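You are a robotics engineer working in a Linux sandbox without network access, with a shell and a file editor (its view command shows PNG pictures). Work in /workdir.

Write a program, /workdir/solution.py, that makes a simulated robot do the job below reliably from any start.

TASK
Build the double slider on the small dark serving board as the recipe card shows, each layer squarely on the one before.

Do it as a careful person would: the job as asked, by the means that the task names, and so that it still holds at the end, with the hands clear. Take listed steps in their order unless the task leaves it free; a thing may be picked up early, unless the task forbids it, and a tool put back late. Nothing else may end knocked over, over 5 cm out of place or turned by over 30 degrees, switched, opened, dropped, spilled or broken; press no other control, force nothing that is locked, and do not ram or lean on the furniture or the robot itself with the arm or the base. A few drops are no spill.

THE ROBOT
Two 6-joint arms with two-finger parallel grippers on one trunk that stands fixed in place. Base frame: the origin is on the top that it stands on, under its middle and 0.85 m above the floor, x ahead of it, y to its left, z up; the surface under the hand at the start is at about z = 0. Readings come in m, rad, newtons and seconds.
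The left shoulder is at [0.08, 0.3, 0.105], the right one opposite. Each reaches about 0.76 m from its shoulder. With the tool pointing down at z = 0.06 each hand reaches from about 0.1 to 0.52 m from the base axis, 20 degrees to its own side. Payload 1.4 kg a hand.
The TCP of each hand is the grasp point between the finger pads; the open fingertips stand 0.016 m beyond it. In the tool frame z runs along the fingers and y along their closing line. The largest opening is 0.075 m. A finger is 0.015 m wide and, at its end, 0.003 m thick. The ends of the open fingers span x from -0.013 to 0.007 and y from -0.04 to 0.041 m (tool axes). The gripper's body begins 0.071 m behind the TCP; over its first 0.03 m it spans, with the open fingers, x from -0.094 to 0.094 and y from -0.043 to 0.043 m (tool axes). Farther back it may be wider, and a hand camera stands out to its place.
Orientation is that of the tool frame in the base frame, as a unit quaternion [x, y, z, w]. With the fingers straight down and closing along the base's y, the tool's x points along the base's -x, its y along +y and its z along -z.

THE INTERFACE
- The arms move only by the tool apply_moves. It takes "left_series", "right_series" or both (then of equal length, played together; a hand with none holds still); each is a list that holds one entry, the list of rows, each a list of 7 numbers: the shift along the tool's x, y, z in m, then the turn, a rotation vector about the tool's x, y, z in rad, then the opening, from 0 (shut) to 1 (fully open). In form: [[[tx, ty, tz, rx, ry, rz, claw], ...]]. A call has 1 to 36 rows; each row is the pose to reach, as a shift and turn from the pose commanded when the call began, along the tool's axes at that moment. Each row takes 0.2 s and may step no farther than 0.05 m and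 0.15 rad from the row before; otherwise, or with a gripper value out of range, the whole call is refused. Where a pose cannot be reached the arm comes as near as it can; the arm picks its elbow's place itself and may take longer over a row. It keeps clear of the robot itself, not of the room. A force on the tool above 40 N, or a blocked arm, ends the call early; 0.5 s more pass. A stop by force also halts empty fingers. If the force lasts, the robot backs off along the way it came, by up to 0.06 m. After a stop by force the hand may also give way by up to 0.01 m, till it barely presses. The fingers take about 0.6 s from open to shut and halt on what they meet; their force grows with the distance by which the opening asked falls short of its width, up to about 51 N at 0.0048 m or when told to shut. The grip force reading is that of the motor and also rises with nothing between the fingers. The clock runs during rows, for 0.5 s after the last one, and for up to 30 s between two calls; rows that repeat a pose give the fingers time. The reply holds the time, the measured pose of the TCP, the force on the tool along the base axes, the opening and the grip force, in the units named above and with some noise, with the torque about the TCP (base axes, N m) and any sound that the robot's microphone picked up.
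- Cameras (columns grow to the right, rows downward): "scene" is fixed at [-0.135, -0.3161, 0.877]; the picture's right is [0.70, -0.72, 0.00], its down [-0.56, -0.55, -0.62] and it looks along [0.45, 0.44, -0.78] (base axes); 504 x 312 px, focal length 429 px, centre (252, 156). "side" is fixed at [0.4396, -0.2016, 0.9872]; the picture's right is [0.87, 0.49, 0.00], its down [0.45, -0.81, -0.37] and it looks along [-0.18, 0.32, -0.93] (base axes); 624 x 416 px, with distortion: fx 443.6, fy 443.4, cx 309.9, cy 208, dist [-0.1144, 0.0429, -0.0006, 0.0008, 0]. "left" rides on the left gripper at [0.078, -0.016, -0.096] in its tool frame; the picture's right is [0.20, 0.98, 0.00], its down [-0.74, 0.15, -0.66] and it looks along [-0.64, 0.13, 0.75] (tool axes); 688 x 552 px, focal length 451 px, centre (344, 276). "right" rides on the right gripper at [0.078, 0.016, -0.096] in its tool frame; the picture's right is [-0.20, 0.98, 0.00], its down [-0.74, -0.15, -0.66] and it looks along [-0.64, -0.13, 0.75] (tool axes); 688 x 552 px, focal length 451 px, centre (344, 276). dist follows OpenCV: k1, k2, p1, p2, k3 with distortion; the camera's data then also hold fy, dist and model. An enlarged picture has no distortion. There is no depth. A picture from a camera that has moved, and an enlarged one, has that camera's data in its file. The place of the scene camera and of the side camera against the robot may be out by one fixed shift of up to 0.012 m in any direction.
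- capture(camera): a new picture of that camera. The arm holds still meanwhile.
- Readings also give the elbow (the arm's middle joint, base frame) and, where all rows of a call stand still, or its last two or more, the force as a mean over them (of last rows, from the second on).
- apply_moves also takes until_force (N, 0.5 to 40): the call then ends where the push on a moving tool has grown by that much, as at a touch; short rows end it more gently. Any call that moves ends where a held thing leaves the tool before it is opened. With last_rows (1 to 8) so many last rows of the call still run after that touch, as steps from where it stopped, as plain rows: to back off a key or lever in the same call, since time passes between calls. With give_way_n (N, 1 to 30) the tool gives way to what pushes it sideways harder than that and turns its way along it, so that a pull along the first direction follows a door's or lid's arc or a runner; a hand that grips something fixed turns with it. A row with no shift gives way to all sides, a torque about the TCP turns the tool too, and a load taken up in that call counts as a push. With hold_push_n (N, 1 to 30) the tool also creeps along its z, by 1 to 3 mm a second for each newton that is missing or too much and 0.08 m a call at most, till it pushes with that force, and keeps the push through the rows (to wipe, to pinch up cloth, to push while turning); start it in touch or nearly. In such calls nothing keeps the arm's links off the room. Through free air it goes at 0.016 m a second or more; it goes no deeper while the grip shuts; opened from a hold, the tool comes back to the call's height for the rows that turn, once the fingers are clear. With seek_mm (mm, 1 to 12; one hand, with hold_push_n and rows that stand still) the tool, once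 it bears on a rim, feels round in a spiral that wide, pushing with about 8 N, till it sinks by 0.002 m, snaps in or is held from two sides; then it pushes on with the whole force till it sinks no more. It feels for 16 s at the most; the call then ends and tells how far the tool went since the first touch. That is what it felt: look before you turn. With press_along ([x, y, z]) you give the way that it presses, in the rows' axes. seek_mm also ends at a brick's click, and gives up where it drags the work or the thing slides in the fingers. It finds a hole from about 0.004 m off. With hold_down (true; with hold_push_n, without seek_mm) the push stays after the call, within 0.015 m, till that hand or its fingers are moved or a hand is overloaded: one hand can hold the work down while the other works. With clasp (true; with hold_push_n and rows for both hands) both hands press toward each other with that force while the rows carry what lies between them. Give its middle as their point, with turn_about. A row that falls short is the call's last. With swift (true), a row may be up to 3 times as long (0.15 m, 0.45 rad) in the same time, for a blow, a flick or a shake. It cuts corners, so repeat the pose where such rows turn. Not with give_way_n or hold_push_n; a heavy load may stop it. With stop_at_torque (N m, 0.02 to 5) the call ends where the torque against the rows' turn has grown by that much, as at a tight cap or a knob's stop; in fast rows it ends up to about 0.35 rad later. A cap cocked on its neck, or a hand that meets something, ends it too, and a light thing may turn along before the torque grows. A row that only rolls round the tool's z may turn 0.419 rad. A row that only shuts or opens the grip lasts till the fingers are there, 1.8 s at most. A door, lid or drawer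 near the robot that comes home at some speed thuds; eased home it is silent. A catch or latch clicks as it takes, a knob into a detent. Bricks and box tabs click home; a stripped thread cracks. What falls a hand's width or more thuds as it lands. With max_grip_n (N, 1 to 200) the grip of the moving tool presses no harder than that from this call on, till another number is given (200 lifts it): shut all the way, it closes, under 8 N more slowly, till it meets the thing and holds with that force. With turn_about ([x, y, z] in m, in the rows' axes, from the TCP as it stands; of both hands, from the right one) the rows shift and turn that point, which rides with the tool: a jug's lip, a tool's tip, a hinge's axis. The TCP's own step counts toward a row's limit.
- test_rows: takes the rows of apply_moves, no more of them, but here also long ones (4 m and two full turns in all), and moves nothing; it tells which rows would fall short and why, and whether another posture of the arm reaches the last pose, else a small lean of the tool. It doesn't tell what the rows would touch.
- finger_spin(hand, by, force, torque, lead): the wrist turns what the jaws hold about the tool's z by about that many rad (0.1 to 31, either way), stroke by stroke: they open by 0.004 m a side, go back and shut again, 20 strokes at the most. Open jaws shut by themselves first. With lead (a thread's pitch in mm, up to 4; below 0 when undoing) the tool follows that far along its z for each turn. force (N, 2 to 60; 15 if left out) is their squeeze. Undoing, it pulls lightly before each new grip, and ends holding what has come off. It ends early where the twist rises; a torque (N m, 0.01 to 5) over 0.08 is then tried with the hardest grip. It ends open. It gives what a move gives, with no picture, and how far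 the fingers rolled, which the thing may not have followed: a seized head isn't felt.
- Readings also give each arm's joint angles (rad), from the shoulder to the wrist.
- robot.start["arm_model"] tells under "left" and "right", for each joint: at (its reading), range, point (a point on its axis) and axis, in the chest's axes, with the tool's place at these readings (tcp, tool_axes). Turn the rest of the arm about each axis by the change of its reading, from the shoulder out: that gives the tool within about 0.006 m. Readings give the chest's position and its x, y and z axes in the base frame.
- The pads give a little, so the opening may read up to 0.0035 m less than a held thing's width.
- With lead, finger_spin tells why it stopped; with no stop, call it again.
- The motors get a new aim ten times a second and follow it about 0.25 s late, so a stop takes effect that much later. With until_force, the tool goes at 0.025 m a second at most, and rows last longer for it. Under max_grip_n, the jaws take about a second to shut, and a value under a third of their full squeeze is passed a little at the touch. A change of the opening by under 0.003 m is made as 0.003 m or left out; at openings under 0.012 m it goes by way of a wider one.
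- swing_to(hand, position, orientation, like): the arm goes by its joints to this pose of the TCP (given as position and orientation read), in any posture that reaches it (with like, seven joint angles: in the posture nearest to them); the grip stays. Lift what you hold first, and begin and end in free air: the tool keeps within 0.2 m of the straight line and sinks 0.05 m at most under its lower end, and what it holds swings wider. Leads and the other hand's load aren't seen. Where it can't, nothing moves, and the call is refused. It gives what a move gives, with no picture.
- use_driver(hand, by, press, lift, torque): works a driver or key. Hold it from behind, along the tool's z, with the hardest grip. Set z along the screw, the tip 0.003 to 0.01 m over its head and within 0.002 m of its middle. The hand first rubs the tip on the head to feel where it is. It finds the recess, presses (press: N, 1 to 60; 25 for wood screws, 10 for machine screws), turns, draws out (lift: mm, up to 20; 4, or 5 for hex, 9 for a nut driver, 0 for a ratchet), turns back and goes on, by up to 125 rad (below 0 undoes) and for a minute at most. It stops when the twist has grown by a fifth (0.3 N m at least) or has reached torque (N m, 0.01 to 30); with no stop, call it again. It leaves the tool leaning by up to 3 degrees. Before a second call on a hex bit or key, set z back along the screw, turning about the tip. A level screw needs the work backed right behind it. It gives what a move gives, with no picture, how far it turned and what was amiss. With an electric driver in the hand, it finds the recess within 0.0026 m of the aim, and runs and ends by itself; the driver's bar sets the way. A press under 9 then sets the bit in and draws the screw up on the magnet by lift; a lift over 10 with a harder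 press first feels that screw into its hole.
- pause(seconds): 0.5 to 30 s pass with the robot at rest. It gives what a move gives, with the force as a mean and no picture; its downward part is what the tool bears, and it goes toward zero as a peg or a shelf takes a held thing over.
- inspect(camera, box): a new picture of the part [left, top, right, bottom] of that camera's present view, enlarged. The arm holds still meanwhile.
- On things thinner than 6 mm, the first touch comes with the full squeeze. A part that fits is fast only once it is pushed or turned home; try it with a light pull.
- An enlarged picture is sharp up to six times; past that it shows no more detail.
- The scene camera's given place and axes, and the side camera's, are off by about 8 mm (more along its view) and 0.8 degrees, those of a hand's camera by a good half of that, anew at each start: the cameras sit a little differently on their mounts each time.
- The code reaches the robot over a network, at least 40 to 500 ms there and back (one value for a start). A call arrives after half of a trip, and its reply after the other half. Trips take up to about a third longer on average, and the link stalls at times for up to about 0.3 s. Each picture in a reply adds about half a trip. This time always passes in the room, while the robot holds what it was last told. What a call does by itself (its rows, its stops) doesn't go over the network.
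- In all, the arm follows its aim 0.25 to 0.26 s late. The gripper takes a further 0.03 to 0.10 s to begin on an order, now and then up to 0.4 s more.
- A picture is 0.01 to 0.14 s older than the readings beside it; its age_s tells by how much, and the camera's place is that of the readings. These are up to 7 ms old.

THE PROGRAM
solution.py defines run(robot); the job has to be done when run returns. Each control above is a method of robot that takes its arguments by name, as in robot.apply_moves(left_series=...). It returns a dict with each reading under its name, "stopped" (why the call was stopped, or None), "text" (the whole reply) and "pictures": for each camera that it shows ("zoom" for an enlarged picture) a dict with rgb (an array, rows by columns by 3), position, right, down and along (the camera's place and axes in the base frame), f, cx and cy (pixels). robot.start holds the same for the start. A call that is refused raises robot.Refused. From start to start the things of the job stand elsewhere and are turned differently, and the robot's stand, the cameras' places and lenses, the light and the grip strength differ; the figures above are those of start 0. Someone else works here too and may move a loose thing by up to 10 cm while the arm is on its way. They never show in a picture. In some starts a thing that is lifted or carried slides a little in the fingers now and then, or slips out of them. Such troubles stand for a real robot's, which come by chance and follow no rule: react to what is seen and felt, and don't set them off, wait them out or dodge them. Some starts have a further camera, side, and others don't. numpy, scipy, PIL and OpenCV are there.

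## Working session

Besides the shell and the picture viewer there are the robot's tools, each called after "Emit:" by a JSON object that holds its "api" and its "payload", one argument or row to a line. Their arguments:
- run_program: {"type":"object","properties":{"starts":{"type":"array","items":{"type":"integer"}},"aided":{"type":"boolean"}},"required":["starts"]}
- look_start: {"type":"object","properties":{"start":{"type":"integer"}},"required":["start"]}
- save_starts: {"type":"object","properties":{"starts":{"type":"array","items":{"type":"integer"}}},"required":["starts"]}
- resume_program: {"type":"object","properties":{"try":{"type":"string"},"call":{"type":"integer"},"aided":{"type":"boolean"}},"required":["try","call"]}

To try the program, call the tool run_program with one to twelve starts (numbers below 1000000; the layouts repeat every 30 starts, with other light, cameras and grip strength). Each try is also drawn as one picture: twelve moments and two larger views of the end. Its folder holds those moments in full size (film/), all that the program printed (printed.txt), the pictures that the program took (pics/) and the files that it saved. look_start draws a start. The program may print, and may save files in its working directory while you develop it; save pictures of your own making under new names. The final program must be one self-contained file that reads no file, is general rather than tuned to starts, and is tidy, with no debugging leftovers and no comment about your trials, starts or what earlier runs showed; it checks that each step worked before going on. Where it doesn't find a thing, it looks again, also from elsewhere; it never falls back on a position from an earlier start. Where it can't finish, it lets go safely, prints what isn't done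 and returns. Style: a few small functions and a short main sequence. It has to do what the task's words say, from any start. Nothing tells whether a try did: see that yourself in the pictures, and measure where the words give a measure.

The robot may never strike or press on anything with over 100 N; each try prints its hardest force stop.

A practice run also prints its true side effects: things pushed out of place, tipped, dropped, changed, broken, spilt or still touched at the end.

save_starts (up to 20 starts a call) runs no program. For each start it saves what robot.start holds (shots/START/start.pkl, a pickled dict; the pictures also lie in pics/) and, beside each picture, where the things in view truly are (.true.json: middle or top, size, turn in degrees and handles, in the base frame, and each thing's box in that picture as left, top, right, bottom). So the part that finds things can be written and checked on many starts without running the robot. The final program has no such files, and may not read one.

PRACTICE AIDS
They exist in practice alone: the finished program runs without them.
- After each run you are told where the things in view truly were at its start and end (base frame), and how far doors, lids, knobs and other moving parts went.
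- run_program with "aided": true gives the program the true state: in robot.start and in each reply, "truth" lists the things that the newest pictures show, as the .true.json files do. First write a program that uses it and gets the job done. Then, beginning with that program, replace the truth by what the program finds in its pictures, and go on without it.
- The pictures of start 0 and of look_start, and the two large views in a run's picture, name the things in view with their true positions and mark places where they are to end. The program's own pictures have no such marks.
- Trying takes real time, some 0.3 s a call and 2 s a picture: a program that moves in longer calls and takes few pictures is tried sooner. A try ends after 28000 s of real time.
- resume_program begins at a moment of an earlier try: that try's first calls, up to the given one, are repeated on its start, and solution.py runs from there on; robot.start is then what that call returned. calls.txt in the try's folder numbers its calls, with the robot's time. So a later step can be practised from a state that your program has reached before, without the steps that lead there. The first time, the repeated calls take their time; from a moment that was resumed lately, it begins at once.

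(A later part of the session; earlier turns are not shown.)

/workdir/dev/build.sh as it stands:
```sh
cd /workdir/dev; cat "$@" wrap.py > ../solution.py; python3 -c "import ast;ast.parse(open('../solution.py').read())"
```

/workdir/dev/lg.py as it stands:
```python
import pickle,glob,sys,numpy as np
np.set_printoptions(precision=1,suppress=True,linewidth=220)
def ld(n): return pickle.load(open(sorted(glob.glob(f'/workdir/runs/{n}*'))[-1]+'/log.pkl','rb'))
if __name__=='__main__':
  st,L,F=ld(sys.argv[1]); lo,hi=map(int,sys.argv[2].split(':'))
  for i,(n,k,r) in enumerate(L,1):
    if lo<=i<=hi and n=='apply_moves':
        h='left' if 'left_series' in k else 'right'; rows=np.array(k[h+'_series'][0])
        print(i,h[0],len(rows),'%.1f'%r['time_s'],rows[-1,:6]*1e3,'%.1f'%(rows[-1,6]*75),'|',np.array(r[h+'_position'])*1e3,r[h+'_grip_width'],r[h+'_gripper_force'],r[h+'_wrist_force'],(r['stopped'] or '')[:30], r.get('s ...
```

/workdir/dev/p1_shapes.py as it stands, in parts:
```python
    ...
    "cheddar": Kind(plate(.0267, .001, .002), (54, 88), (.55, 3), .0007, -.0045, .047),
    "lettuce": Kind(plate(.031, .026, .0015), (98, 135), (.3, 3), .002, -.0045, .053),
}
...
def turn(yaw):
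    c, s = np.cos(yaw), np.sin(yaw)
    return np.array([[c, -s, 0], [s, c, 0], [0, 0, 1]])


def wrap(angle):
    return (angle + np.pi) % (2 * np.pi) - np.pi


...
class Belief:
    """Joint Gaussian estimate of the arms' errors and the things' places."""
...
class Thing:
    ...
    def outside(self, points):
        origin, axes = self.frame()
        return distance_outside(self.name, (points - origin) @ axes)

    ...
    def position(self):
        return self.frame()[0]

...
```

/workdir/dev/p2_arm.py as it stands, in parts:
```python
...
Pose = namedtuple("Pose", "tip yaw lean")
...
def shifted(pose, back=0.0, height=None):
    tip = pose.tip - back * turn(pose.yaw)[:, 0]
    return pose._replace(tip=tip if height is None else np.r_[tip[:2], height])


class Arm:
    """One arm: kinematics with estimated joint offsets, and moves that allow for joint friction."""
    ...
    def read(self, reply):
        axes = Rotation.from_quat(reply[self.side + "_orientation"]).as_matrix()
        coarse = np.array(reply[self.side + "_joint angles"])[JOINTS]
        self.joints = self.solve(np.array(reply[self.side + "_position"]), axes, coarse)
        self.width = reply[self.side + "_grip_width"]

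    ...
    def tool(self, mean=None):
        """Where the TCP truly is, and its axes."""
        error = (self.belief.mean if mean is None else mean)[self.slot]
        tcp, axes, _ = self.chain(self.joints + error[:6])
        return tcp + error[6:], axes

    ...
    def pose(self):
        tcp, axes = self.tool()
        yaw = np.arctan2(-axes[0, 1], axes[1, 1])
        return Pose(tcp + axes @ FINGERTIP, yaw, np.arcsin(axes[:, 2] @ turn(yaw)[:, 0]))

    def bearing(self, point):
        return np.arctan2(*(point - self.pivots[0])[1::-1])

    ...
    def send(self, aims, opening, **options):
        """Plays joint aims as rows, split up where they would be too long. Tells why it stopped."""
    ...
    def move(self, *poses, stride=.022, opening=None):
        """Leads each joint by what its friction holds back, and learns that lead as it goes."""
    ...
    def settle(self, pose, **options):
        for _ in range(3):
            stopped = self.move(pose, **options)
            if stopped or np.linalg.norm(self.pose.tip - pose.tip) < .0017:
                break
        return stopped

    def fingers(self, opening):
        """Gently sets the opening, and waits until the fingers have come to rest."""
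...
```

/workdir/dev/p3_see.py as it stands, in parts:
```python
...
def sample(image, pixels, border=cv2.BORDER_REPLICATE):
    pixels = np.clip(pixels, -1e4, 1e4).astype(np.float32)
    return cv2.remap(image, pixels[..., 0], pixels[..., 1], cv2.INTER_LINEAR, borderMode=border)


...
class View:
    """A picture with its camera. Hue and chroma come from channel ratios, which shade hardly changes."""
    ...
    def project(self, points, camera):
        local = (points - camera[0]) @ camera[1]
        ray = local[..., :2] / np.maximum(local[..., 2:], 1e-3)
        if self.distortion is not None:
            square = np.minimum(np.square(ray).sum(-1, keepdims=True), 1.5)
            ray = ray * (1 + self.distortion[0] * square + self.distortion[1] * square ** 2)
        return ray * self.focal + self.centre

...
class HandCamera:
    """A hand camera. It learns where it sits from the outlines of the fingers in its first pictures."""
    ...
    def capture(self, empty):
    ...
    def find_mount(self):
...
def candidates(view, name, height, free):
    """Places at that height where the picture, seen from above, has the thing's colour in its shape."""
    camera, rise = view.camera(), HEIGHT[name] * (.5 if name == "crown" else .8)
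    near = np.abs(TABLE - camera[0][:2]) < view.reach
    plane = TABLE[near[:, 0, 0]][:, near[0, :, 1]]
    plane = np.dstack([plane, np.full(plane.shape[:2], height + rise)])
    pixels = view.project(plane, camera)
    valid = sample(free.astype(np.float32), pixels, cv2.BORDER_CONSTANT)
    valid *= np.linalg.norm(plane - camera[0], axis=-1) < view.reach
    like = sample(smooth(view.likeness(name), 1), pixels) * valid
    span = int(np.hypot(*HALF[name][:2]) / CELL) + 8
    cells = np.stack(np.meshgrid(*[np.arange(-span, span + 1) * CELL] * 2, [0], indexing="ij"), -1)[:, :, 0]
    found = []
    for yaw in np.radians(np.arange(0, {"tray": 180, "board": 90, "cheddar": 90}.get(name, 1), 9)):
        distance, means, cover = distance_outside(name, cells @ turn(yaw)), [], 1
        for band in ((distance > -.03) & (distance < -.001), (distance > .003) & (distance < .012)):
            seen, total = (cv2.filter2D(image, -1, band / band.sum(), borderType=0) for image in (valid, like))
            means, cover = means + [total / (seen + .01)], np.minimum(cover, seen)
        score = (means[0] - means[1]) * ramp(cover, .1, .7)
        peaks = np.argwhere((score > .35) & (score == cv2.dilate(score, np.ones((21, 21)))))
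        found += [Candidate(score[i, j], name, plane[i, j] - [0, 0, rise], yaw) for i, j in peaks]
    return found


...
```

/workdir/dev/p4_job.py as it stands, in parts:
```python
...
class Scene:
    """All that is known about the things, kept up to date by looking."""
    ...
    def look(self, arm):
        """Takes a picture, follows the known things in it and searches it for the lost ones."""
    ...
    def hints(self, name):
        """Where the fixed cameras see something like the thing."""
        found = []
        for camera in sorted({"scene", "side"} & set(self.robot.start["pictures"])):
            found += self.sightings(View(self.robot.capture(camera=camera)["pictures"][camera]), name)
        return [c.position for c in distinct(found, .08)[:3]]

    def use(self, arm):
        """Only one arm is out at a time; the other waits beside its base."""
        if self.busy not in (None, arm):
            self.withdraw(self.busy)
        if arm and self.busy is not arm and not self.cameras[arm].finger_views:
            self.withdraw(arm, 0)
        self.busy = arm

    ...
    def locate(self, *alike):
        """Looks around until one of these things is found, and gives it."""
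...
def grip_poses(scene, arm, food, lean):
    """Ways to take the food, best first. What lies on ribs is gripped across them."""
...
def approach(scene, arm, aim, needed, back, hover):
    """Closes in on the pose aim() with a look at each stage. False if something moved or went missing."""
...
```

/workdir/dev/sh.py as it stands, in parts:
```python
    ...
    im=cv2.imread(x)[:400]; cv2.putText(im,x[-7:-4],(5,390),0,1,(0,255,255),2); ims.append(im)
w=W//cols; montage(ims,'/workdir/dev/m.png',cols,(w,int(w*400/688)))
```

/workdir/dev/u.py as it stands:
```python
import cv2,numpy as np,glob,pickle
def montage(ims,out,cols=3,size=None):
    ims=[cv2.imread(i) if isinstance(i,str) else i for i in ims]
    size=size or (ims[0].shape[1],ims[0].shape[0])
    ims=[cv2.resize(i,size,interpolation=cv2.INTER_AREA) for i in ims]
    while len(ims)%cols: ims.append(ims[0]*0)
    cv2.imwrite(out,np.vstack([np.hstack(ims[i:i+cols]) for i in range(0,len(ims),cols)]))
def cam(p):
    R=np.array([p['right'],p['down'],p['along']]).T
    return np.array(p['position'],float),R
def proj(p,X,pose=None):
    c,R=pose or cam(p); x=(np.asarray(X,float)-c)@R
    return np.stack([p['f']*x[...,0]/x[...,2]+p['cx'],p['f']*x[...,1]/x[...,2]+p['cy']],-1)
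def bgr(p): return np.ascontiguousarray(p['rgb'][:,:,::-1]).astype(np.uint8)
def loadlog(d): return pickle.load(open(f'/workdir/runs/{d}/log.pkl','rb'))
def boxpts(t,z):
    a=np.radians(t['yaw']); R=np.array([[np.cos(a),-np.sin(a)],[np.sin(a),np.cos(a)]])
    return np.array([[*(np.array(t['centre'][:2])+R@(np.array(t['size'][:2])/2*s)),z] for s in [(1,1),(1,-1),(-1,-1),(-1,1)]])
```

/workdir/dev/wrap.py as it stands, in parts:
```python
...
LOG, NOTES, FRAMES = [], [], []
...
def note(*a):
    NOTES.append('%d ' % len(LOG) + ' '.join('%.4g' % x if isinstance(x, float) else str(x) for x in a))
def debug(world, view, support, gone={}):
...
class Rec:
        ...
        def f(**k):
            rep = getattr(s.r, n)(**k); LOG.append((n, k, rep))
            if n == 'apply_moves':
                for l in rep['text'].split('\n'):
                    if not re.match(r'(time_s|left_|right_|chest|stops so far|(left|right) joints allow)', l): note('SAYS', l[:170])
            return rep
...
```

Emit:
{"api": "run_program", "payload": {
  "starts": [5,7],
  "aided": true
}}

```text
start 5: the program ran to its end; ended at 186 s after 91 calls; force stops 0; side effects: slider cold tray is still touched; slider leaf is still touched; picture: runs/013_start5/film.png
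truly, at the start (base frame, m): slider heel middle [0.244, -0.22, 0.012]; lettuce leaf middle [0.307, 0.169, 0.013], its own corners [[0.287, 0.198, 0.013], [0.28, 0.148, 0.013], [0.327, 0.142, 0.013], [0.334, 0.19, 0.013]], 100% lying open; tomato slice middle [0.218, 0.182, 0.017]; slider patty middle [0.254, -0.3, 0.011]; slider patty middle [0.344, -0.286, 0.01]; cheddar slice middle [0.207, 0.103, 0.013], its own corners [[0.185, 0.132, 0.013], [0.177, 0.08, 0.013], [0.23, 0.072, 0.013], [0.237, 0.125, 0.013]], 100% lying open; cheddar slice middle [0.296, 0.09, 0.013], its own corners [[0.272, 0.118, 0.013], [0.268, 0.066, 0.013], [0.321, 0.062, 0.013], [0.325, 0.115, 0.013]], 100% lying open; slider crown middle [0.334, -0.211, 0.015]; serving board middle [0.303, -0.07, 0.01], turned -90.0 degrees; bun tray middle [0.293, -0.254, 0.006], turned -84.0 degrees; garnish tray middle [0.257, 0.136, 0.006], turned -98.0 degrees; recipe card middle [0.559, -0.052, 0.133], turned -95.0 degrees
truly, at the end (base frame, m): slider heel middle [0.244, -0.22, 0.012]; lettuce leaf middle [0.31, 0.178, 0.012], its own corners [[0.288, 0.205, 0.01], [0.284, 0.155, 0.014], [0.331, 0.152, 0.013], [0.335, 0.199, 0.008]], 100% lying open; tomato slice middle [0.218, 0.178, 0.017]; slider patty middle [0.254, -0.3, 0.011]; slider patty middle [0.344, -0.286, 0.01]; cheddar slice middle [0.207, 0.099, 0.013], its own corners [[0.184, 0.129, 0.013], [0.177, 0.077, 0.013], [0.229, 0.069, 0.013], [0.237, 0.122, 0.013]], 100% lying open; cheddar slice middle [0.296, 0.086, 0.013], its own corners [[0.271, 0.115, 0.013], [0.268, 0.062, 0.013], [0.32, 0.058, 0.013], [0.325, 0.111, 0.013]], 100% lying open; slider crown middle [0.334, -0.211, 0.015]; serving board middle [0.303,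 -0.07, 0.01], turned -90.0 degrees; garnish tray middle [0.257, 0.133, 0.006], turned -98.0 degrees; bun tray middle [0.293, -0.254, 0.006], turned -84.0 degrees; recipe card middle [0.559, -0.052, 0.133], turned -95.0 degrees

start 7: the program ran to its end; ended at 64 s after 34 calls; force stops 0; side effects: slider leaf is still touched; picture: runs/013_start7/film.png
truly, at the start (base frame, m): slider heel middle [0.278, -0.222, 0.012]; lettuce leaf middle [0.317, 0.185, 0.013], its own corners [[0.292, 0.21, 0.013], [0.294, 0.159, 0.013], [0.342, 0.161, 0.013], [0.34, 0.21, 0.013]], 100% lying open; tomato slice middle [0.228, 0.182, 0.017]; slider patty middle [0.277, -0.303, 0.011]; slider patty middle [0.369, -0.301, 0.01]; cheddar slice middle [0.23, 0.102, 0.013], its own corners [[0.202, 0.128, 0.013], [0.204, 0.075, 0.013], [0.257, 0.076, 0.013], [0.256, 0.13, 0.013]], 100% lying open; cheddar slice middle [0.32, 0.105, 0.013], its own corners [[0.291, 0.129, 0.013], [0.296, 0.076, 0.013], [0.349, 0.081, 0.013], [0.344, 0.134, 0.013]], 100% lying open; slider crown middle [0.369, -0.225, 0.015]; serving board middle [0.274, -0.064, 0.01], turned 104.0 degrees; bun tray middle [0.322, -0.263, 0.006], turned -92.0 degrees; garnish tray middle [0.274, 0.144, 0.006], turned -88.0 degrees; recipe card middle [0.653, -0.033, 0.133], turned -90.0 degrees
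truly, at the end (base frame, m): slider heel middle [0.278, -0.222, 0.012]; lettuce leaf middle [0.323, 0.193, 0.012], its own corners [[0.296, 0.216, 0.01], [0.301, 0.166, 0.013], [0.348, 0.171, 0.013], [0.344, 0.219, 0.008]], 100% lying open; tomato slice middle [0.228, 0.18, 0.017]; slider patty middle [0.277, -0.303, 0.011]; slider patty middle [0.369, -0.301, 0.01]; cheddar slice middle [0.23, 0.1, 0.013], its own corners [[0.203, 0.125, 0.013], [0.204, 0.073, 0.013], [0.257, 0.073, 0.013], [0.256, 0.127, 0.013]], 100% lying open; cheddar slice middle [0.32, 0.101, 0.013], its own corners [[0.291, 0.125, 0.013], [0.296, 0.073, 0.013], [0.349, 0.077, 0.013], [0.344, 0.131, 0.013]], 100% lying open; slider crown middle [0.369, -0.225, 0.015]; serving board middle [0.274, -0.064, 0.01], turned 104.0 degrees; garnish tray middle [0.274, 0.14, 0.006], turned -89.0 degrees; bun tray middle [0.322, -0.263, 0.006], turned -92.0 degrees; recipe card middle [0.653, -0.033, 0.133], turned -90.0 degrees
```

```bash
cd /workdir; for s in 5 7; do echo == $s; grep -E ' X |SAYS|Error' runs/013_start$s/notes.txt | cut -c1-130 | head -48; done
```

```text
== 5
12 X grip 0.044 0 0.1 True [0.5 1.8 1. ] [307, 169, 12] top 14 [12, 11, 11, 13] 1.0
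13 X closed 0.0444 0 [307, 171, 22] top 31 [15, 15, 17, 18] 0.84
14 X lifted [306, 171, 73] top 82 [67, 66, 69, 70] 0.85
17 X carried [305, 167, 73] top 83 [67, 66, 69, 71] 0.89
20 X lowered [-1.1 -0.7  8.1] [305, 169, 28] top 38 [22, 21, 24, 25] 0.89
22 X left [305, 169, 13] top 14 [13, 13, 13, 13] 1.0
30 X grip 0.044 0.028 0.1 True [ 0.8 -0.6  0.9] [305, 169, 13] top 14 [13, 13, 13, 13] 1.0
31 X closed 0.0444 0.1 [303, 169, 25] top 38 [16, 15, 25, 25] 0.87
34 X lifted [302, 169, 81] top 98 [69, 68, 79, 79] 0.63
37 X carried [303, 168, 81] top 99 [68, 68, 80, 80] 0.6
41 X lowered [-1.7  0.8  8.3] [301, 170, 35] top 53 [22, 21, 33, 34] 0.61
43 X left [305, 170, 13] top 14 [13, 13, 13, 13] 1.0
52 X grip 0.052 0 0.1 True [-0.3  1.1  0.5] [305, 170, 13] top 14 [13, 13, 13, 13] 1.0
53 X closed 0.0525 0 [305, 171, 24] top 35 [16, 16, 24, 24] 0.98
54 X lifted [304, 171, 78] top 89 [70, 70, 78, 78] 0.97
57 X carried [306, 168, 79] top 91 [68, 70, 79, 80] 0.97
59 X lowered [-1.2 -0.5  9.2] [304, 169, 33] top 45 [23, 25, 33, 34] 0.92
61 X left [307, 168, 13] top 14 [13, 13, 13, 13] 1.0
70 X grip 0.044 0 0.25 True [-0.9  0.6  0. ] [307, 168, 13] top 14 [13, 13, 13, 13] 1.0
72 X closed 0.0451 0.1 [309, 172, 21] top 30 [11, 20, 19, 12] 0.89
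73 X lifted [310, 179, 12] top 14 [9, 13, 13, 8] 1.0
76 X carried [310, 179, 12] top 14 [9, 13, 13, 8] 1.0
78 X lowered [ 0.  -0.3  9. ] [310, 179, 12] top 15 [9, 13, 13, 8] 1.0
80 X left [310, 179, 12] top 14 [9, 13, 13, 8] 1.0
88 X grip 0.044 0.028 0.25 True [1.4 0.4 1. ] [310, 179, 12] top 14 [9, 13, 13, 8] 1.0
90 X closed 0.0619 6.1 [310, 180, 17] top 24 [11, 21, 15, 9] 1.0
== 7
12 X grip 0.044 0 0.1 True [-0.4  0.2  0.8] [317, 185, 13] top 14 [13, 13, 13, 13] 1.0
13 X closed 0.0429 0.1 [317, 188, 21] top 30 [9, 19, 22, 14] 0.81
14 X lifted [320, 195, 12] top 14 [10, 14, 13, 9] 1.0
17 X carried [320, 195, 12] top 14 [10, 14, 13, 9] 1.0
19 X lowered [0.1 1.1 9.3] [320, 195, 12] top 14 [9, 13, 13, 9] 1.0
21 X left [320, 195, 12] top 14 [10, 14, 13, 9] 1.0
31 X grip 0.044 0.028 0.1 True [-1.2  0.2  0.7] [320, 195, 12] top 14 [10, 14, 13, 9] 1.0
33 X closed 0.0622 6.5 [321, 196, 16] top 21 [8, 16, 19, 12] 1.0
```

```bash
cd /workdir/dev; cat > x3.py <<'E'

def tr(robot, name):
    t = [t for t in LOG[-1][2]['truth'] if name in t['name']]
    t = t[0] if t else None
    return t and '%s top %d %s %s' % ([round(1e3*v) for v in t['centre']], round(1e3*t['top_z']), [round(1e3*c[2]) for c in t['own_corners']], t['lies_open'])

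def run(robot):
    scene = Scene(robot)
    food = scene.foods[1]; lean = .1
    scene.locate(food)
    arm = scene.arms[0]; pose = grip_poses(scene, arm, food, lean)[0]
    scene.use(arm); arm.fingers(.069)
    def aim():
        p = min(grip_poses(scene, arm, food, pose.lean), key=lambda p: abs(wrap(p.yaw - pose.yaw)))
        return shifted(p, height=.0045 + .006 * np.sin(lean))
    ok = approach(scene, arm, aim, [food], .035, food.top + .012 - pose.tip[2])
    note('X grip', ok, (arm.pose.tip - aim().tip) * 1e3, arm.pose.tip * 1e3, arm.tool()[1][2] * 1e3, scene.cameras[arm].mount[0] * 1e3, tr(robot, 'lettuce'))
    at = arm.pose
    for w in (.063, .059, .055, .051, .047, .043):
        arm.fingers(w); note('X closed', arm.width, tr(robot, 'lettuce'))
        debug(scene, scene.cameras[arm].capture(False), {})
    for h in (.009, .013, .018):
        arm.move(shifted(at, height=h), stride=.004); note('X lifted', arm.pose.tip * 1e3, tr(robot, 'lettuce'))
        debug(scene, scene.cameras[arm].capture(False), {})
E
sh build.sh p1_shapes.py p2_arm.py p3_see.py p4_job.py x3.py
```

```text
(no output)
```

Emit:
{"api": "run_program", "payload": {
  "starts": [7],
  "aided": true
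}}

```text
start 7: the program ran to its end; ended at 42 s after 32 calls; force stops 0; side effects: none; picture: runs/014_start7/film.png
truly, at the start (base frame, m): slider heel middle [0.278, -0.222, 0.012]; lettuce leaf middle [0.317, 0.185, 0.013], its own corners [[0.292, 0.21, 0.013], [0.294, 0.159, 0.013], [0.342, 0.161, 0.013], [0.34, 0.21, 0.013]], 100% lying open; tomato slice middle [0.228, 0.182, 0.017]; slider patty middle [0.277, -0.303, 0.011]; slider patty middle [0.369, -0.301, 0.01]; cheddar slice middle [0.23, 0.102, 0.013], its own corners [[0.202, 0.128, 0.013], [0.204, 0.075, 0.013], [0.257, 0.076, 0.013], [0.256, 0.13, 0.013]], 100% lying open; cheddar slice middle [0.32, 0.105, 0.013], its own corners [[0.291, 0.129, 0.013], [0.296, 0.076, 0.013], [0.349, 0.081, 0.013], [0.344, 0.134, 0.013]], 100% lying open; slider crown middle [0.369, -0.225, 0.015]; serving board middle [0.274, -0.064, 0.01], turned 104.0 degrees; bun tray middle [0.322, -0.263, 0.006], turned -92.0 degrees; garnish tray middle [0.274, 0.144, 0.006], turned -88.0 degrees; recipe card middle [0.653, -0.033, 0.133], turned -90.0 degrees
truly, at the end (base frame, m): slider heel middle [0.278, -0.222, 0.012]; lettuce leaf middle [0.324, 0.173, 0.012], its own corners [[0.3, 0.199, 0.013], [0.299, 0.149, 0.009], [0.347, 0.148, 0.01], [0.348, 0.197, 0.013]], 100% lying open; tomato slice middle [0.228, 0.182, 0.017]; slider patty middle [0.277, -0.303, 0.011]; slider patty middle [0.369, -0.301, 0.01]; cheddar slice middle [0.23, 0.102, 0.013], its own corners [[0.202, 0.128, 0.013], [0.204, 0.075, 0.013], [0.257, 0.076, 0.013], [0.256, 0.13, 0.013]], 100% lying open; cheddar slice middle [0.32, 0.105, 0.013], its own corners [[0.291, 0.129, 0.013], [0.296, 0.076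, 0.013], [0.349, 0.081, 0.013], [0.344, 0.134, 0.013]], 100% lying open; slider crown middle [0.369, -0.225, 0.015]; serving board middle [0.274, -0.064, 0.01], turned 104.0 degrees; garnish tray middle [0.274, 0.144, 0.006], turned -88.0 degrees; bun tray middle [0.322, -0.263, 0.006], turned -92.0 degrees; recipe card middle [0.653, -0.033, 0.133], turned -90.0 degrees
```

```bash
cd /workdir; grep -E ' X |SAYS|Error' runs/014_start7/notes.txt | cut -c1-190; cd dev; cat > cr.py <<'E'
import sys
from lg import *
from u import *
st,L,F=ld(sys.argv[1]); lo,hi=map(int,sys.argv[2].split(':')); x0,y0,x1,y1=map(int,sys.argv[3].split(',')); cols=int(sys.argv[4])
ims=[]
for i,(n,k,r) in enumerate(L,1):
    if lo<=i<=hi and n=='capture' and k['camera'] in('left','right'):
        im=(255*(r['pictures'][k['camera']]['rgb'][y0:y1,x0:x1,::-1]/255)**.7).astype(np.uint8).copy(); cv2.putText(im,str(i),(3,20),0,.7,(0,255,255),2); ims.append(im)
w=1500//cols; montage(ims,'/workdir/dev/m.png',cols,(w,int(w*(y1-y0)/(x1-x0))))
E
python3 cr.py 014_start7 12:40 190,110,530,400 4
```

```text
13 X grip True [-0.4 -0.1  0.3] [314.8 186.8   5.4] [ -98.     0.9 -995.2] [  80.2  -23.1 -102.8] [317, 185, 13] top 14 [13, 13, 13, 13] 1.0
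14 X closed 0.064 [320, 185, 21] top 29 [22, 25, 14, 17] 1.0
17 X closed 0.057 [329, 184, 27] top 46 [40, 33, 11, 14] 0.92
19 X closed 0.054 [331, 183, 28] top 50 [43, 34, 10, 15] 0.81
21 X closed 0.05 [332, 182, 29] top 52 [44, 34, 9, 15] 0.79
23 X closed 0.0459 [333, 182, 29] top 53 [45, 34, 9, 16] 0.73
25 X closed 0.0422 [334, 181, 29] top 53 [46, 33, 7, 15] 0.69
27 X lifted [315.5 186.5   8.9] [329, 179, 27] top 45 [42, 19, 7, 25] 0.76
29 X lifted [314.5 188.9  12.5] [326, 179, 27] top 43 [42, 14, 9, 31] 0.8
31 X lifted [314.5 186.3  18.5] [324, 173, 12] top 14 [13, 9, 10, 14] 1.0
```

View /workdir/dev/m.png

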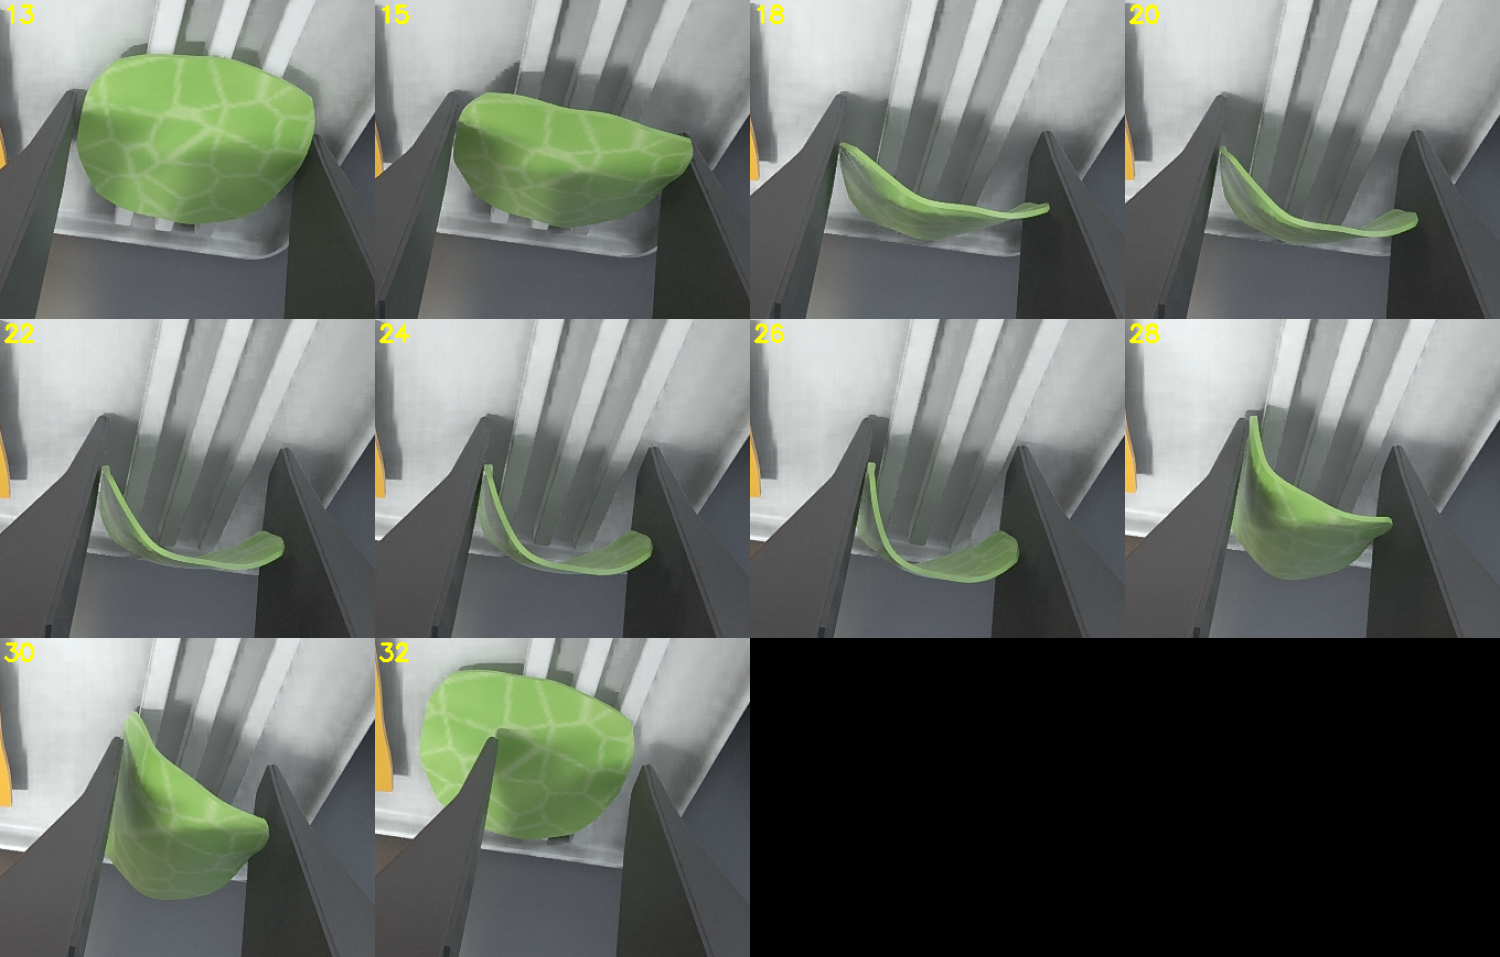

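```bash
cd /workdir/dev
cat > x3.py <<'E'

def tr(robot, name):
    t = [t for t in LOG[-1][2]['truth'] if name in t['name']]
    t = t[0] if t else None
    return t and '%s top %d %s %s' % ([round(1e3*v) for v in t['centre']], round(1e3*t['top_z']), [round(1e3*c[2]) for c in t['own_corners']], t['lies_open'])

def run(robot):
    scene = Scene(robot)
    food = scene.foods[1]; home = None; arm = scene.arms[0]
    note('X', arm.limits.T)
    for wide, grip, depth in ((.034, .012, .002), (.044, .012, .002), (.034, .006, .004), (.026, .006, .002), (.069, .015, .003)):
        scene.locate(food)
        tray = next(t for t in scene.trays if not t.lost and t.outside(food.position) < 0)
        scene.use(arm); arm.fingers(wide)
        yaw = min((tray.yaw, tray.yaw + np.pi), key=lambda y: abs(wrap(y - arm.bearing(food.position))))
        aim = lambda: Pose(np.r_[food.position[:2], .0155], yaw, 0)
        ok = approach(scene, arm, aim, [food], .035, .012)
        home = home or aim()
        note('X grip', wide, grip, depth, ok, (arm.pose.tip - aim().tip) * 1e3, tr(robot, 'lettuce'))
        at = aim()
        arm.move(shifted(at, height=.014 - depth), stride=.004); note('X pressed', arm.pose.tip * 1e3, LOG[-1][2]['left_wrist_force'])
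        arm.fingers(grip); note('X closed', arm.width, LOG[-1][2]['left_gripper_force'], tr(robot, 'lettuce'))
        debug(scene, scene.cameras[arm].capture(False), {})
        if arm.width > grip + .004:
            arm.fingers(wide); break
        food.lost = True
        arm.move(shifted(at, height=.07), stride=.008); note('X lifted', arm.pose.tip * 1e3, tr(robot, 'lettuce'))
        debug(scene, scene.cameras[arm].capture(False), {})
        b = arm.bearing(at.tip) - .5
        arm.move(Pose(np.r_[arm.pivots[0, :2] + .3 * turn(b)[:2, 0], .07], b, 0), stride=.018)
        arm.move(shifted(home, height=.07), stride=.018); note('X carried', tr(robot, 'lettuce'))
        arm.settle(shifted(home, height=.014 + max(0, .031 - wide / 2)), stride=.008); note('X lowered', arm.pose.tip * 1e3, tr(robot, 'lettuce'))
        arm.fingers(.069)
        arm.move(shifted(at, .03, .06), stride=.01); note('X left', tr(robot, 'lettuce'))
        scene.look(arm)
E
sh build.sh p1_shapes.py p2_arm.py p3_see.py p4_job.py x3.py
```

```text
(no output)
```

Emit:
{"api": "run_program", "payload": {
  "starts": [7],
  "aided": true
}}

```text
start 7: the program ran to its end; ended at 186 s after 93 calls; force stops 0; side effects: none; picture: runs/015_start7/film.png
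truly, at the start (base frame, m): slider heel middle [0.278, -0.222, 0.012]; lettuce leaf middle [0.317, 0.185, 0.013], its own corners [[0.292, 0.21, 0.013], [0.294, 0.159, 0.013], [0.342, 0.161, 0.013], [0.34, 0.21, 0.013]], 100% lying open; tomato slice middle [0.228, 0.182, 0.017]; slider patty middle [0.277, -0.303, 0.011]; slider patty middle [0.369, -0.301, 0.01]; cheddar slice middle [0.23, 0.102, 0.013], its own corners [[0.202, 0.128, 0.013], [0.204, 0.075, 0.013], [0.257, 0.076, 0.013], [0.256, 0.13, 0.013]], 100% lying open; cheddar slice middle [0.32, 0.105, 0.013], its own corners [[0.291, 0.129, 0.013], [0.296, 0.076, 0.013], [0.349, 0.081, 0.013], [0.344, 0.134, 0.013]], 100% lying open; slider crown middle [0.369, -0.225, 0.015]; serving board middle [0.274, -0.064, 0.01], turned 104.0 degrees; bun tray middle [0.322, -0.263, 0.006], turned -92.0 degrees; garnish tray middle [0.274, 0.144, 0.006], turned -88.0 degrees; recipe card middle [0.653, -0.033, 0.133], turned -90.0 degrees
truly, at the end (base frame, m): slider heel middle [0.278, -0.222, 0.012]; lettuce leaf middle [0.315, 0.184, 0.018], its own corners [[0.323, 0.215, 0.018], [0.338, 0.17, 0.013], [0.31, 0.156, 0.026], [0.29, 0.196, 0.014]], 77% lying open; tomato slice middle [0.224, 0.183, 0.017]; slider patty middle [0.277, -0.303, 0.011]; slider patty middle [0.369, -0.301, 0.01]; cheddar slice middle [0.23, 0.102, 0.013], its own corners [[0.202, 0.128, 0.013], [0.204, 0.075, 0.013], [0.257, 0.076, 0.013], [0.256, 0.13, 0.013]], 100% lying open; cheddar slice middle [0.32, 0.105, 0.013], its own corners [[0.291, 0.129, 0.013], [0.296, 0.076, 0.013], [0.349, 0.081, 0.013], [0.344, 0.134, 0.013]], 100% lying open; slider crown middle [0.369, -0.225, 0.015]; serving board middle [0.274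, -0.064, 0.01], turned 104.0 degrees; bun tray middle [0.322, -0.263, 0.006], turned -92.0 degrees; garnish tray middle [0.274, 0.144, 0.006], turned -88.0 degrees
Traceback (most recent call last):
  File "solution.py", line 1005, in run
    try: _run(Rec(robot))
         ~~~~^^^^^^^^^^^^
  File "solution.py", line 947, in run
    scene.locate(food)
    ~~~~~~~~~~~~^^^^^^
  File "solution.py", line 761, in locate
    raise GiveUp("I cannot find the " + alike[0].name)
<run_path>.GiveUp: I cannot find the lettuce
```

```bash
cd /workdir; grep -A1 -E ' X |SAYS|Error' runs/015_start7/notes.txt | grep -v -E 'look|--|try'| cut -c1-190; cd dev; python3 cr.py 015_start7 10:140 190,110,530,400 7
```

```text
0 X [[-2.6 -1.5  0.  -1.5  0.  -2.1]
 [ 3.   2.1  3.1  1.5  3.1  2.1]]
12 X grip 0.034 0.012 0.002 True [-0.6 -0.2  0.5] [317, 185, 13] top 14 [13, 13, 13, 13] 1.0
13 X pressed [315.5 187.   12.9] [0.1, -0.6, 3.3]
14 X closed 0.0107 0.7 [321, 185, 17] top 33 [21, 16, 13, 25] 0.76
16 X lifted [314.  185.5  67.9] [320, 184, 68] top 87 [74, 60, 56, 77] 0.7
19 X carried [320, 183, 68] top 88 [74, 58, 59, 77] 0.7
20 X lowered [315.1 186.4  27.3] [320, 184, 28] top 48 [33, 18, 19, 37] 0.71
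22 X left [293, 212, 62] top 79 [66, 53, 57, 72] 0.77
36 X grip 0.044 0.012 0.002 False [-0.9  0.5  0.5] [253, 223, 14] top 25 [3, 15, 25, 10] 0.89
37 X pressed [252.2 223.1  14.6] [2.9, -2.3, 8.3]
38 SAYS stopped in row 2 (left hand): the held thing left the tool; the commanded pose is now the measured one
38 X closed 0.0115 1.4 [253, 225, 20] top 36 [19, 11, 31, 11] 0.41
40 X lifted [251.9 222.7  69.7] [255, 223, 74] top 91 [74, 63, 85, 59] 0.39
43 X carried [317, 185, 73] top 92 [72, 63, 85, 59] 0.41
44 X lowered [315.4 185.   22.9] [317, 185, 28] top 46 [27, 17, 40, 13] 0.42
46 X left [315, 184, 18] top 30 [18, 13, 26, 14] 0.77
```

View /workdir/dev/m.png

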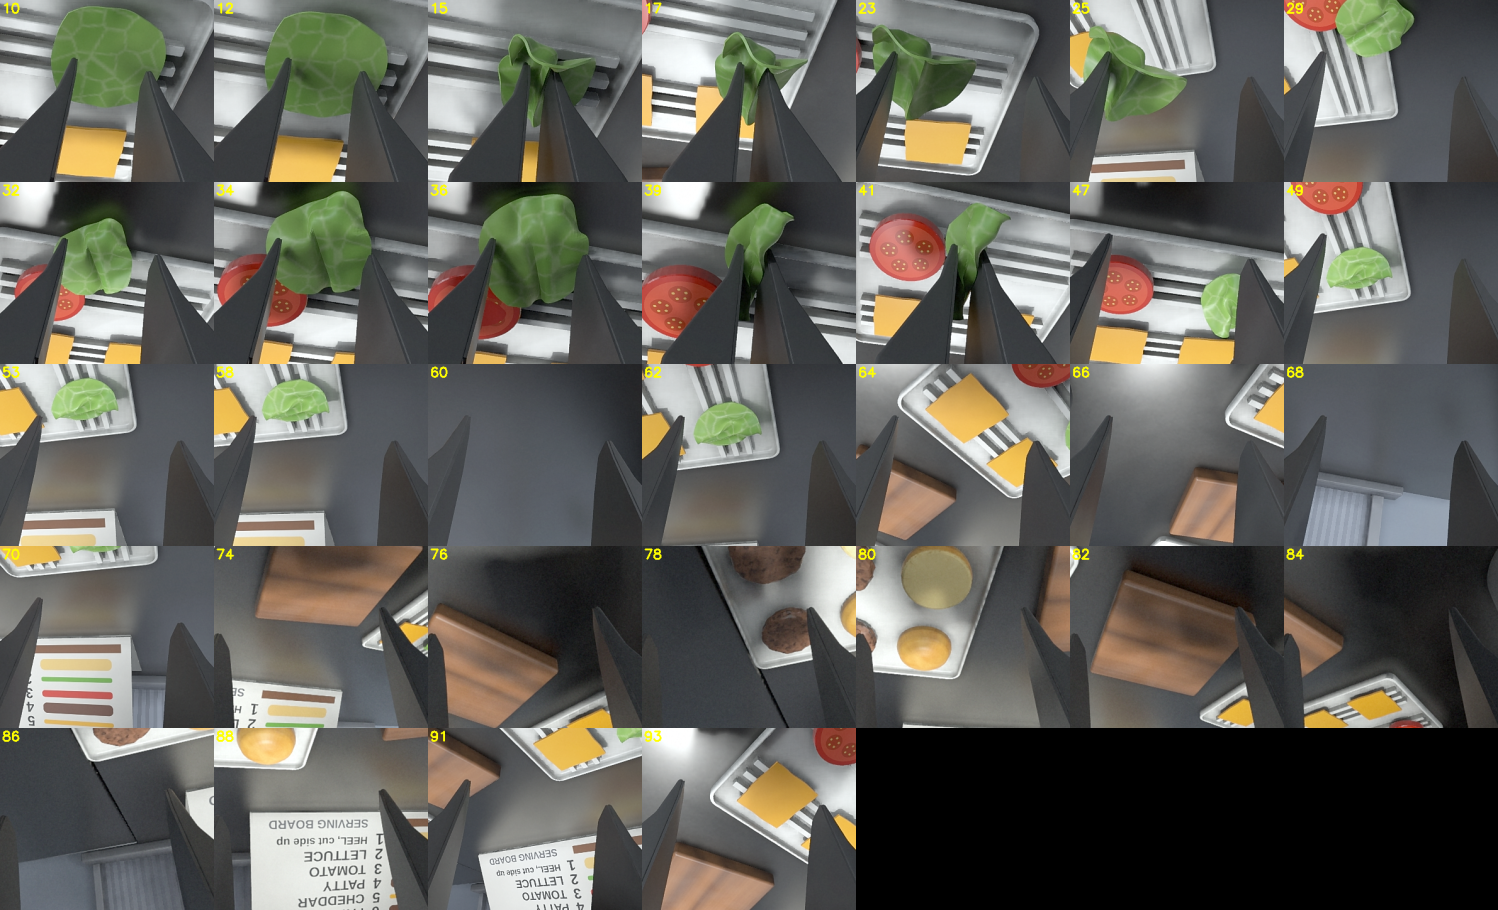

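```bash
cd /workdir/dev
cat > lo.py <<'E'
from lg import *
from u import *
exec(open('p1_shapes.py').read()+open('p2_arm.py').read()+open('p3_see.py').read())
import re
ims=[]
for run,calls in (('011_start4',(44,47)),('011_start5',(54,56)),('011_start6',(37,40)),('011_start7',(41,43)),('010_start0',(37,39)),('015_start7',(10,12))):
    st,L,F=ld(run); F={f[0]:f for f in F}
    class R: start=st
    arm=Arm(R,'left',Belief()); hc=HandCamera(arm)
    for i,(n,k,r) in enumerate(L,1):
        if n=='capture' and k['camera']=='left' and len(hc.finger_views)<5 and i in F: hc.finger_views.append((View(r['pictures']['left'],hc),r['left_grip_width'] if 'left_grip_width' in r else .075))
    m=hc.find_mount()
    for c in calls[:1]:
        r=L[c-1][2]; v=View(r['pictures']['left'],hc); tcp,ax=F[c][2]; cam=(tcp+ax@m[0],ax@m[1])
        p=[t for t in F[c][3] if t[0]=='lettuce'][0][1]
        t=[t for t in r['truth'] if 'lettuce' in t['name']][0]; oc=np.array(t['own_corners']); e=(oc[3]-oc[0])+(oc[2]-oc[1]); f=(oc[0]-oc[1])+(oc[3]-oc[2]); yaw=np.arctan2(e[1]-f[0],e[0]+f[1])
        tr=[t for t in r['truth'] if 'garnish' in t['name']]
        g=np.stack(np.meshgrid(np.arange(-250,250)*.00016,np.arange(250,-250,-1)*.00016),-1); P=np.dstack([g,np.zeros(g.shape[:2])])@turn(yaw).T+np.r_[p[:2],.0137]
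        im=sample(r['pictures']['left']['rgb'],v.project(P,cam))[:,:,::-1].copy()
        for q in range(-30,31,10):
            cv2.line(im,(int(250+q/.16),0),(int(250+q/.16),500),(255,0,0),1); cv2.line(im,(0,int(250+q/.16)),(500,int(250+q/.16)),(255,0,0),1)
        cv2.putText(im,'%s %.0f'%(run,np.degrees(yaw)),(3,20),0,.7,(0,0,255),2); ims.append(im)
montage(ims,'/workdir/dev/m.png',3,(500,500))
E
python3 lo.py
```

```text
(no output)
```

View /workdir/dev/m.png

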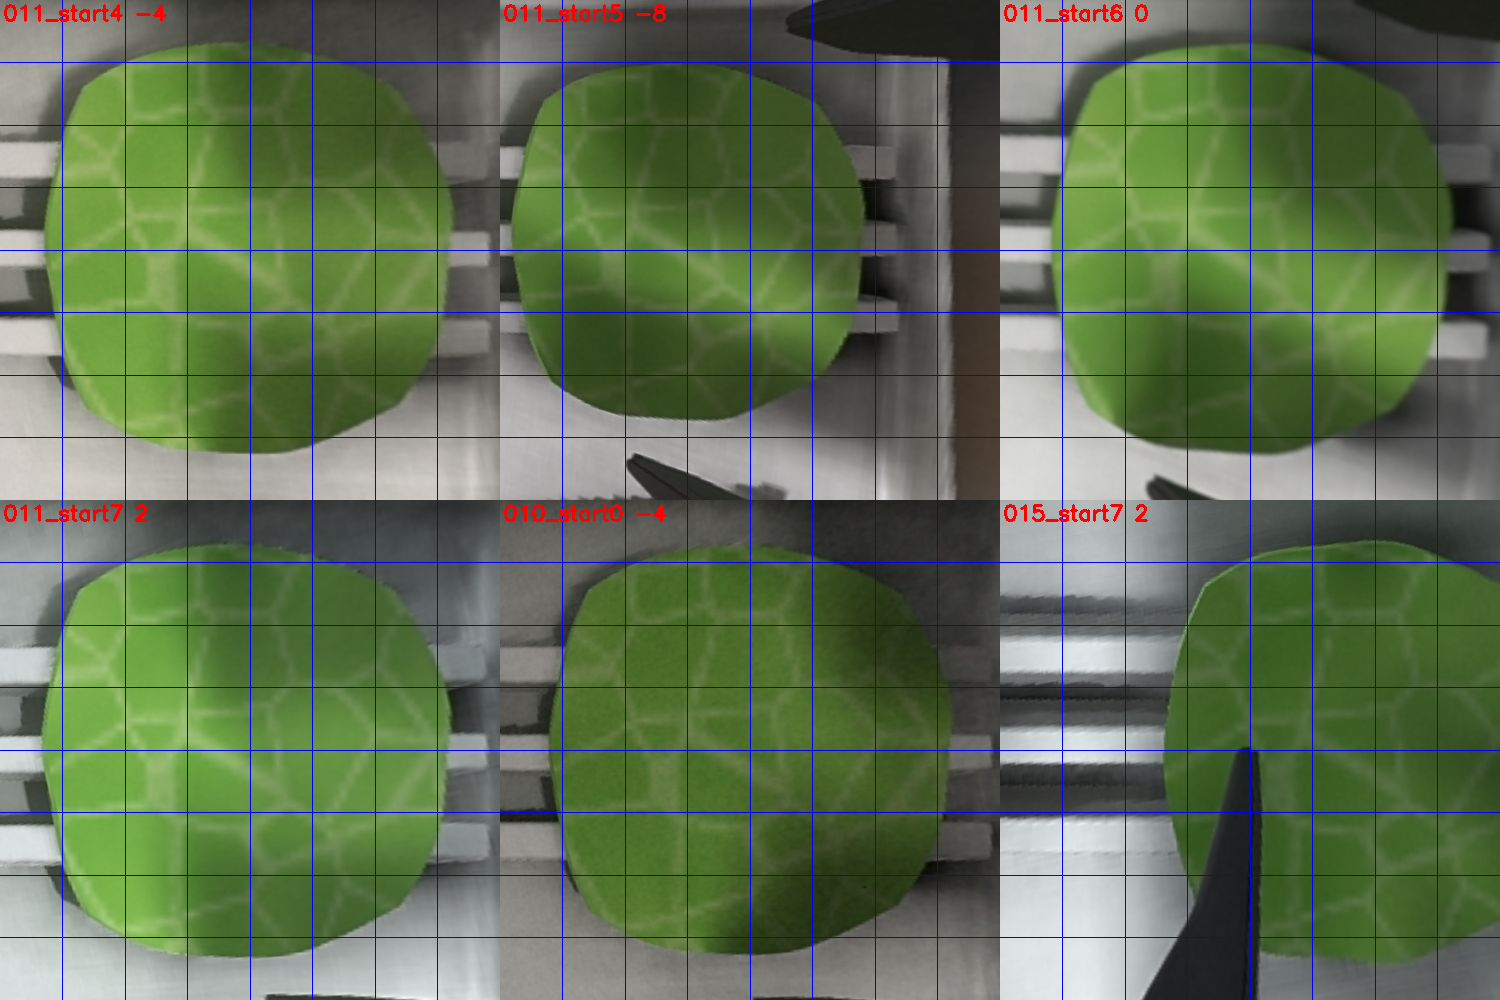

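```bash
cd /workdir/dev
sed -i 's/plate(.031, .026, .0015), (98, 135), (.3, 3), .002, -.0045, .053/plate(.0322, .025, .002), (98, 135), (.3, 3), .0012, -.007, .058/' p1_shapes.py
sed -i 's/"board": 90, "cheddar": 90}/"board": 90, "cheddar": 90, "lettuce": 90}/' p3_see.py
cat > x3.py <<'E'

def tr(robot, name, near):
    t = sorted([t for t in LOG[-1][2]['truth'] if name in t['name']], key=lambda t: np.linalg.norm(np.array(t['centre'][:2]) - near[:2]))
    t = t[0] if t else None
    return t and '%s top %d %s %s' % ([round(1e3*v) for v in t['centre']], round(1e3*t['top_z']), [round(1e3*c[2]) for c in t['own_corners']], t['lies_open'])

def trial(scene, k, home, along, wide, grip, z, ahead=0, fast=False, lean=0):
    robot, food, arm = scene.robot, scene.foods[k], scene.arms[0]
    scene.locate(food)
    tray = next(t for t in scene.trays if not t.lost and t.outside(food.position) < 0)
    scene.use(arm); arm.fingers(wide)
    yaw = min(tray.yaw + np.pi / 2 * (not along) + np.array([0, np.pi]), key=lambda y: abs(wrap(y - arm.bearing(food.position))))
    aim = lambda: Pose(np.r_[food.position[:2], max(z, .0155 * along)] + ahead * turn(yaw)[:, 0], yaw, lean)
    ok = approach(scene, arm, aim, [food], .035, .026 - aim().tip[2])
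    at = aim(); home.setdefault(k, at.tip); T = lambda: tr(robot, food.name, arm.pose.tip)
    note('X', food.name, along, wide, grip, z, ahead, fast, ok, (arm.pose.tip - aim().tip) * 1e3, T())
    if along: arm.move(shifted(at, height=z), stride=.004); note('X  pressed', arm.pose.tip[2] * 1e3, LOG[-1][2]['left_wrist_force'])
    if fast: arm.send([arm.aim] * 2, grip, max_grip_n=12)
    else: arm.fingers(grip)
    note('X  closed', arm.width, T())
    debug(scene, scene.cameras[arm].capture(False), {})
    food.lost = True
    if arm.width < grip + .003:
        arm.move(shifted(at, height=.05), stride=.008); note('X  lifted', T())
        debug(scene, scene.cameras[arm].capture(False), {})
        arm.settle(at._replace(tip=np.r_[home[k][:2], .0145 if along else .010]), stride=.008)
    arm.fingers(wide + .003 * along)
    arm.move(shifted(arm.pose, height=.03), shifted(at, .03, .06), stride=.01); note('X  left', T())
    scene.look(arm)

def run(robot):
    scene = Scene(robot); home = {}
    scene.locate(scene.foods[1])
    trial(scene, 4, home, 0, .064, .047, .0055)
    trial(scene, 4, home, 0, .064, .042, .0055)
    trial(scene, 1, home, 0, .073, .059, .0055)
    trial(scene, 1, home, 0, .073, .059, .0055, .003)
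    trial(scene, 1, home, 0, .073, .056, .0055, 0, True)
    trial(scene, 1, home, 1, .070, .024, .0105)
    trial(scene, 1, home, 1, .062, .020, .0115)
E
sh build.sh p1_shapes.py p2_arm.py p3_see.py p4_job.py x3.py
```

```text
(no output)
```

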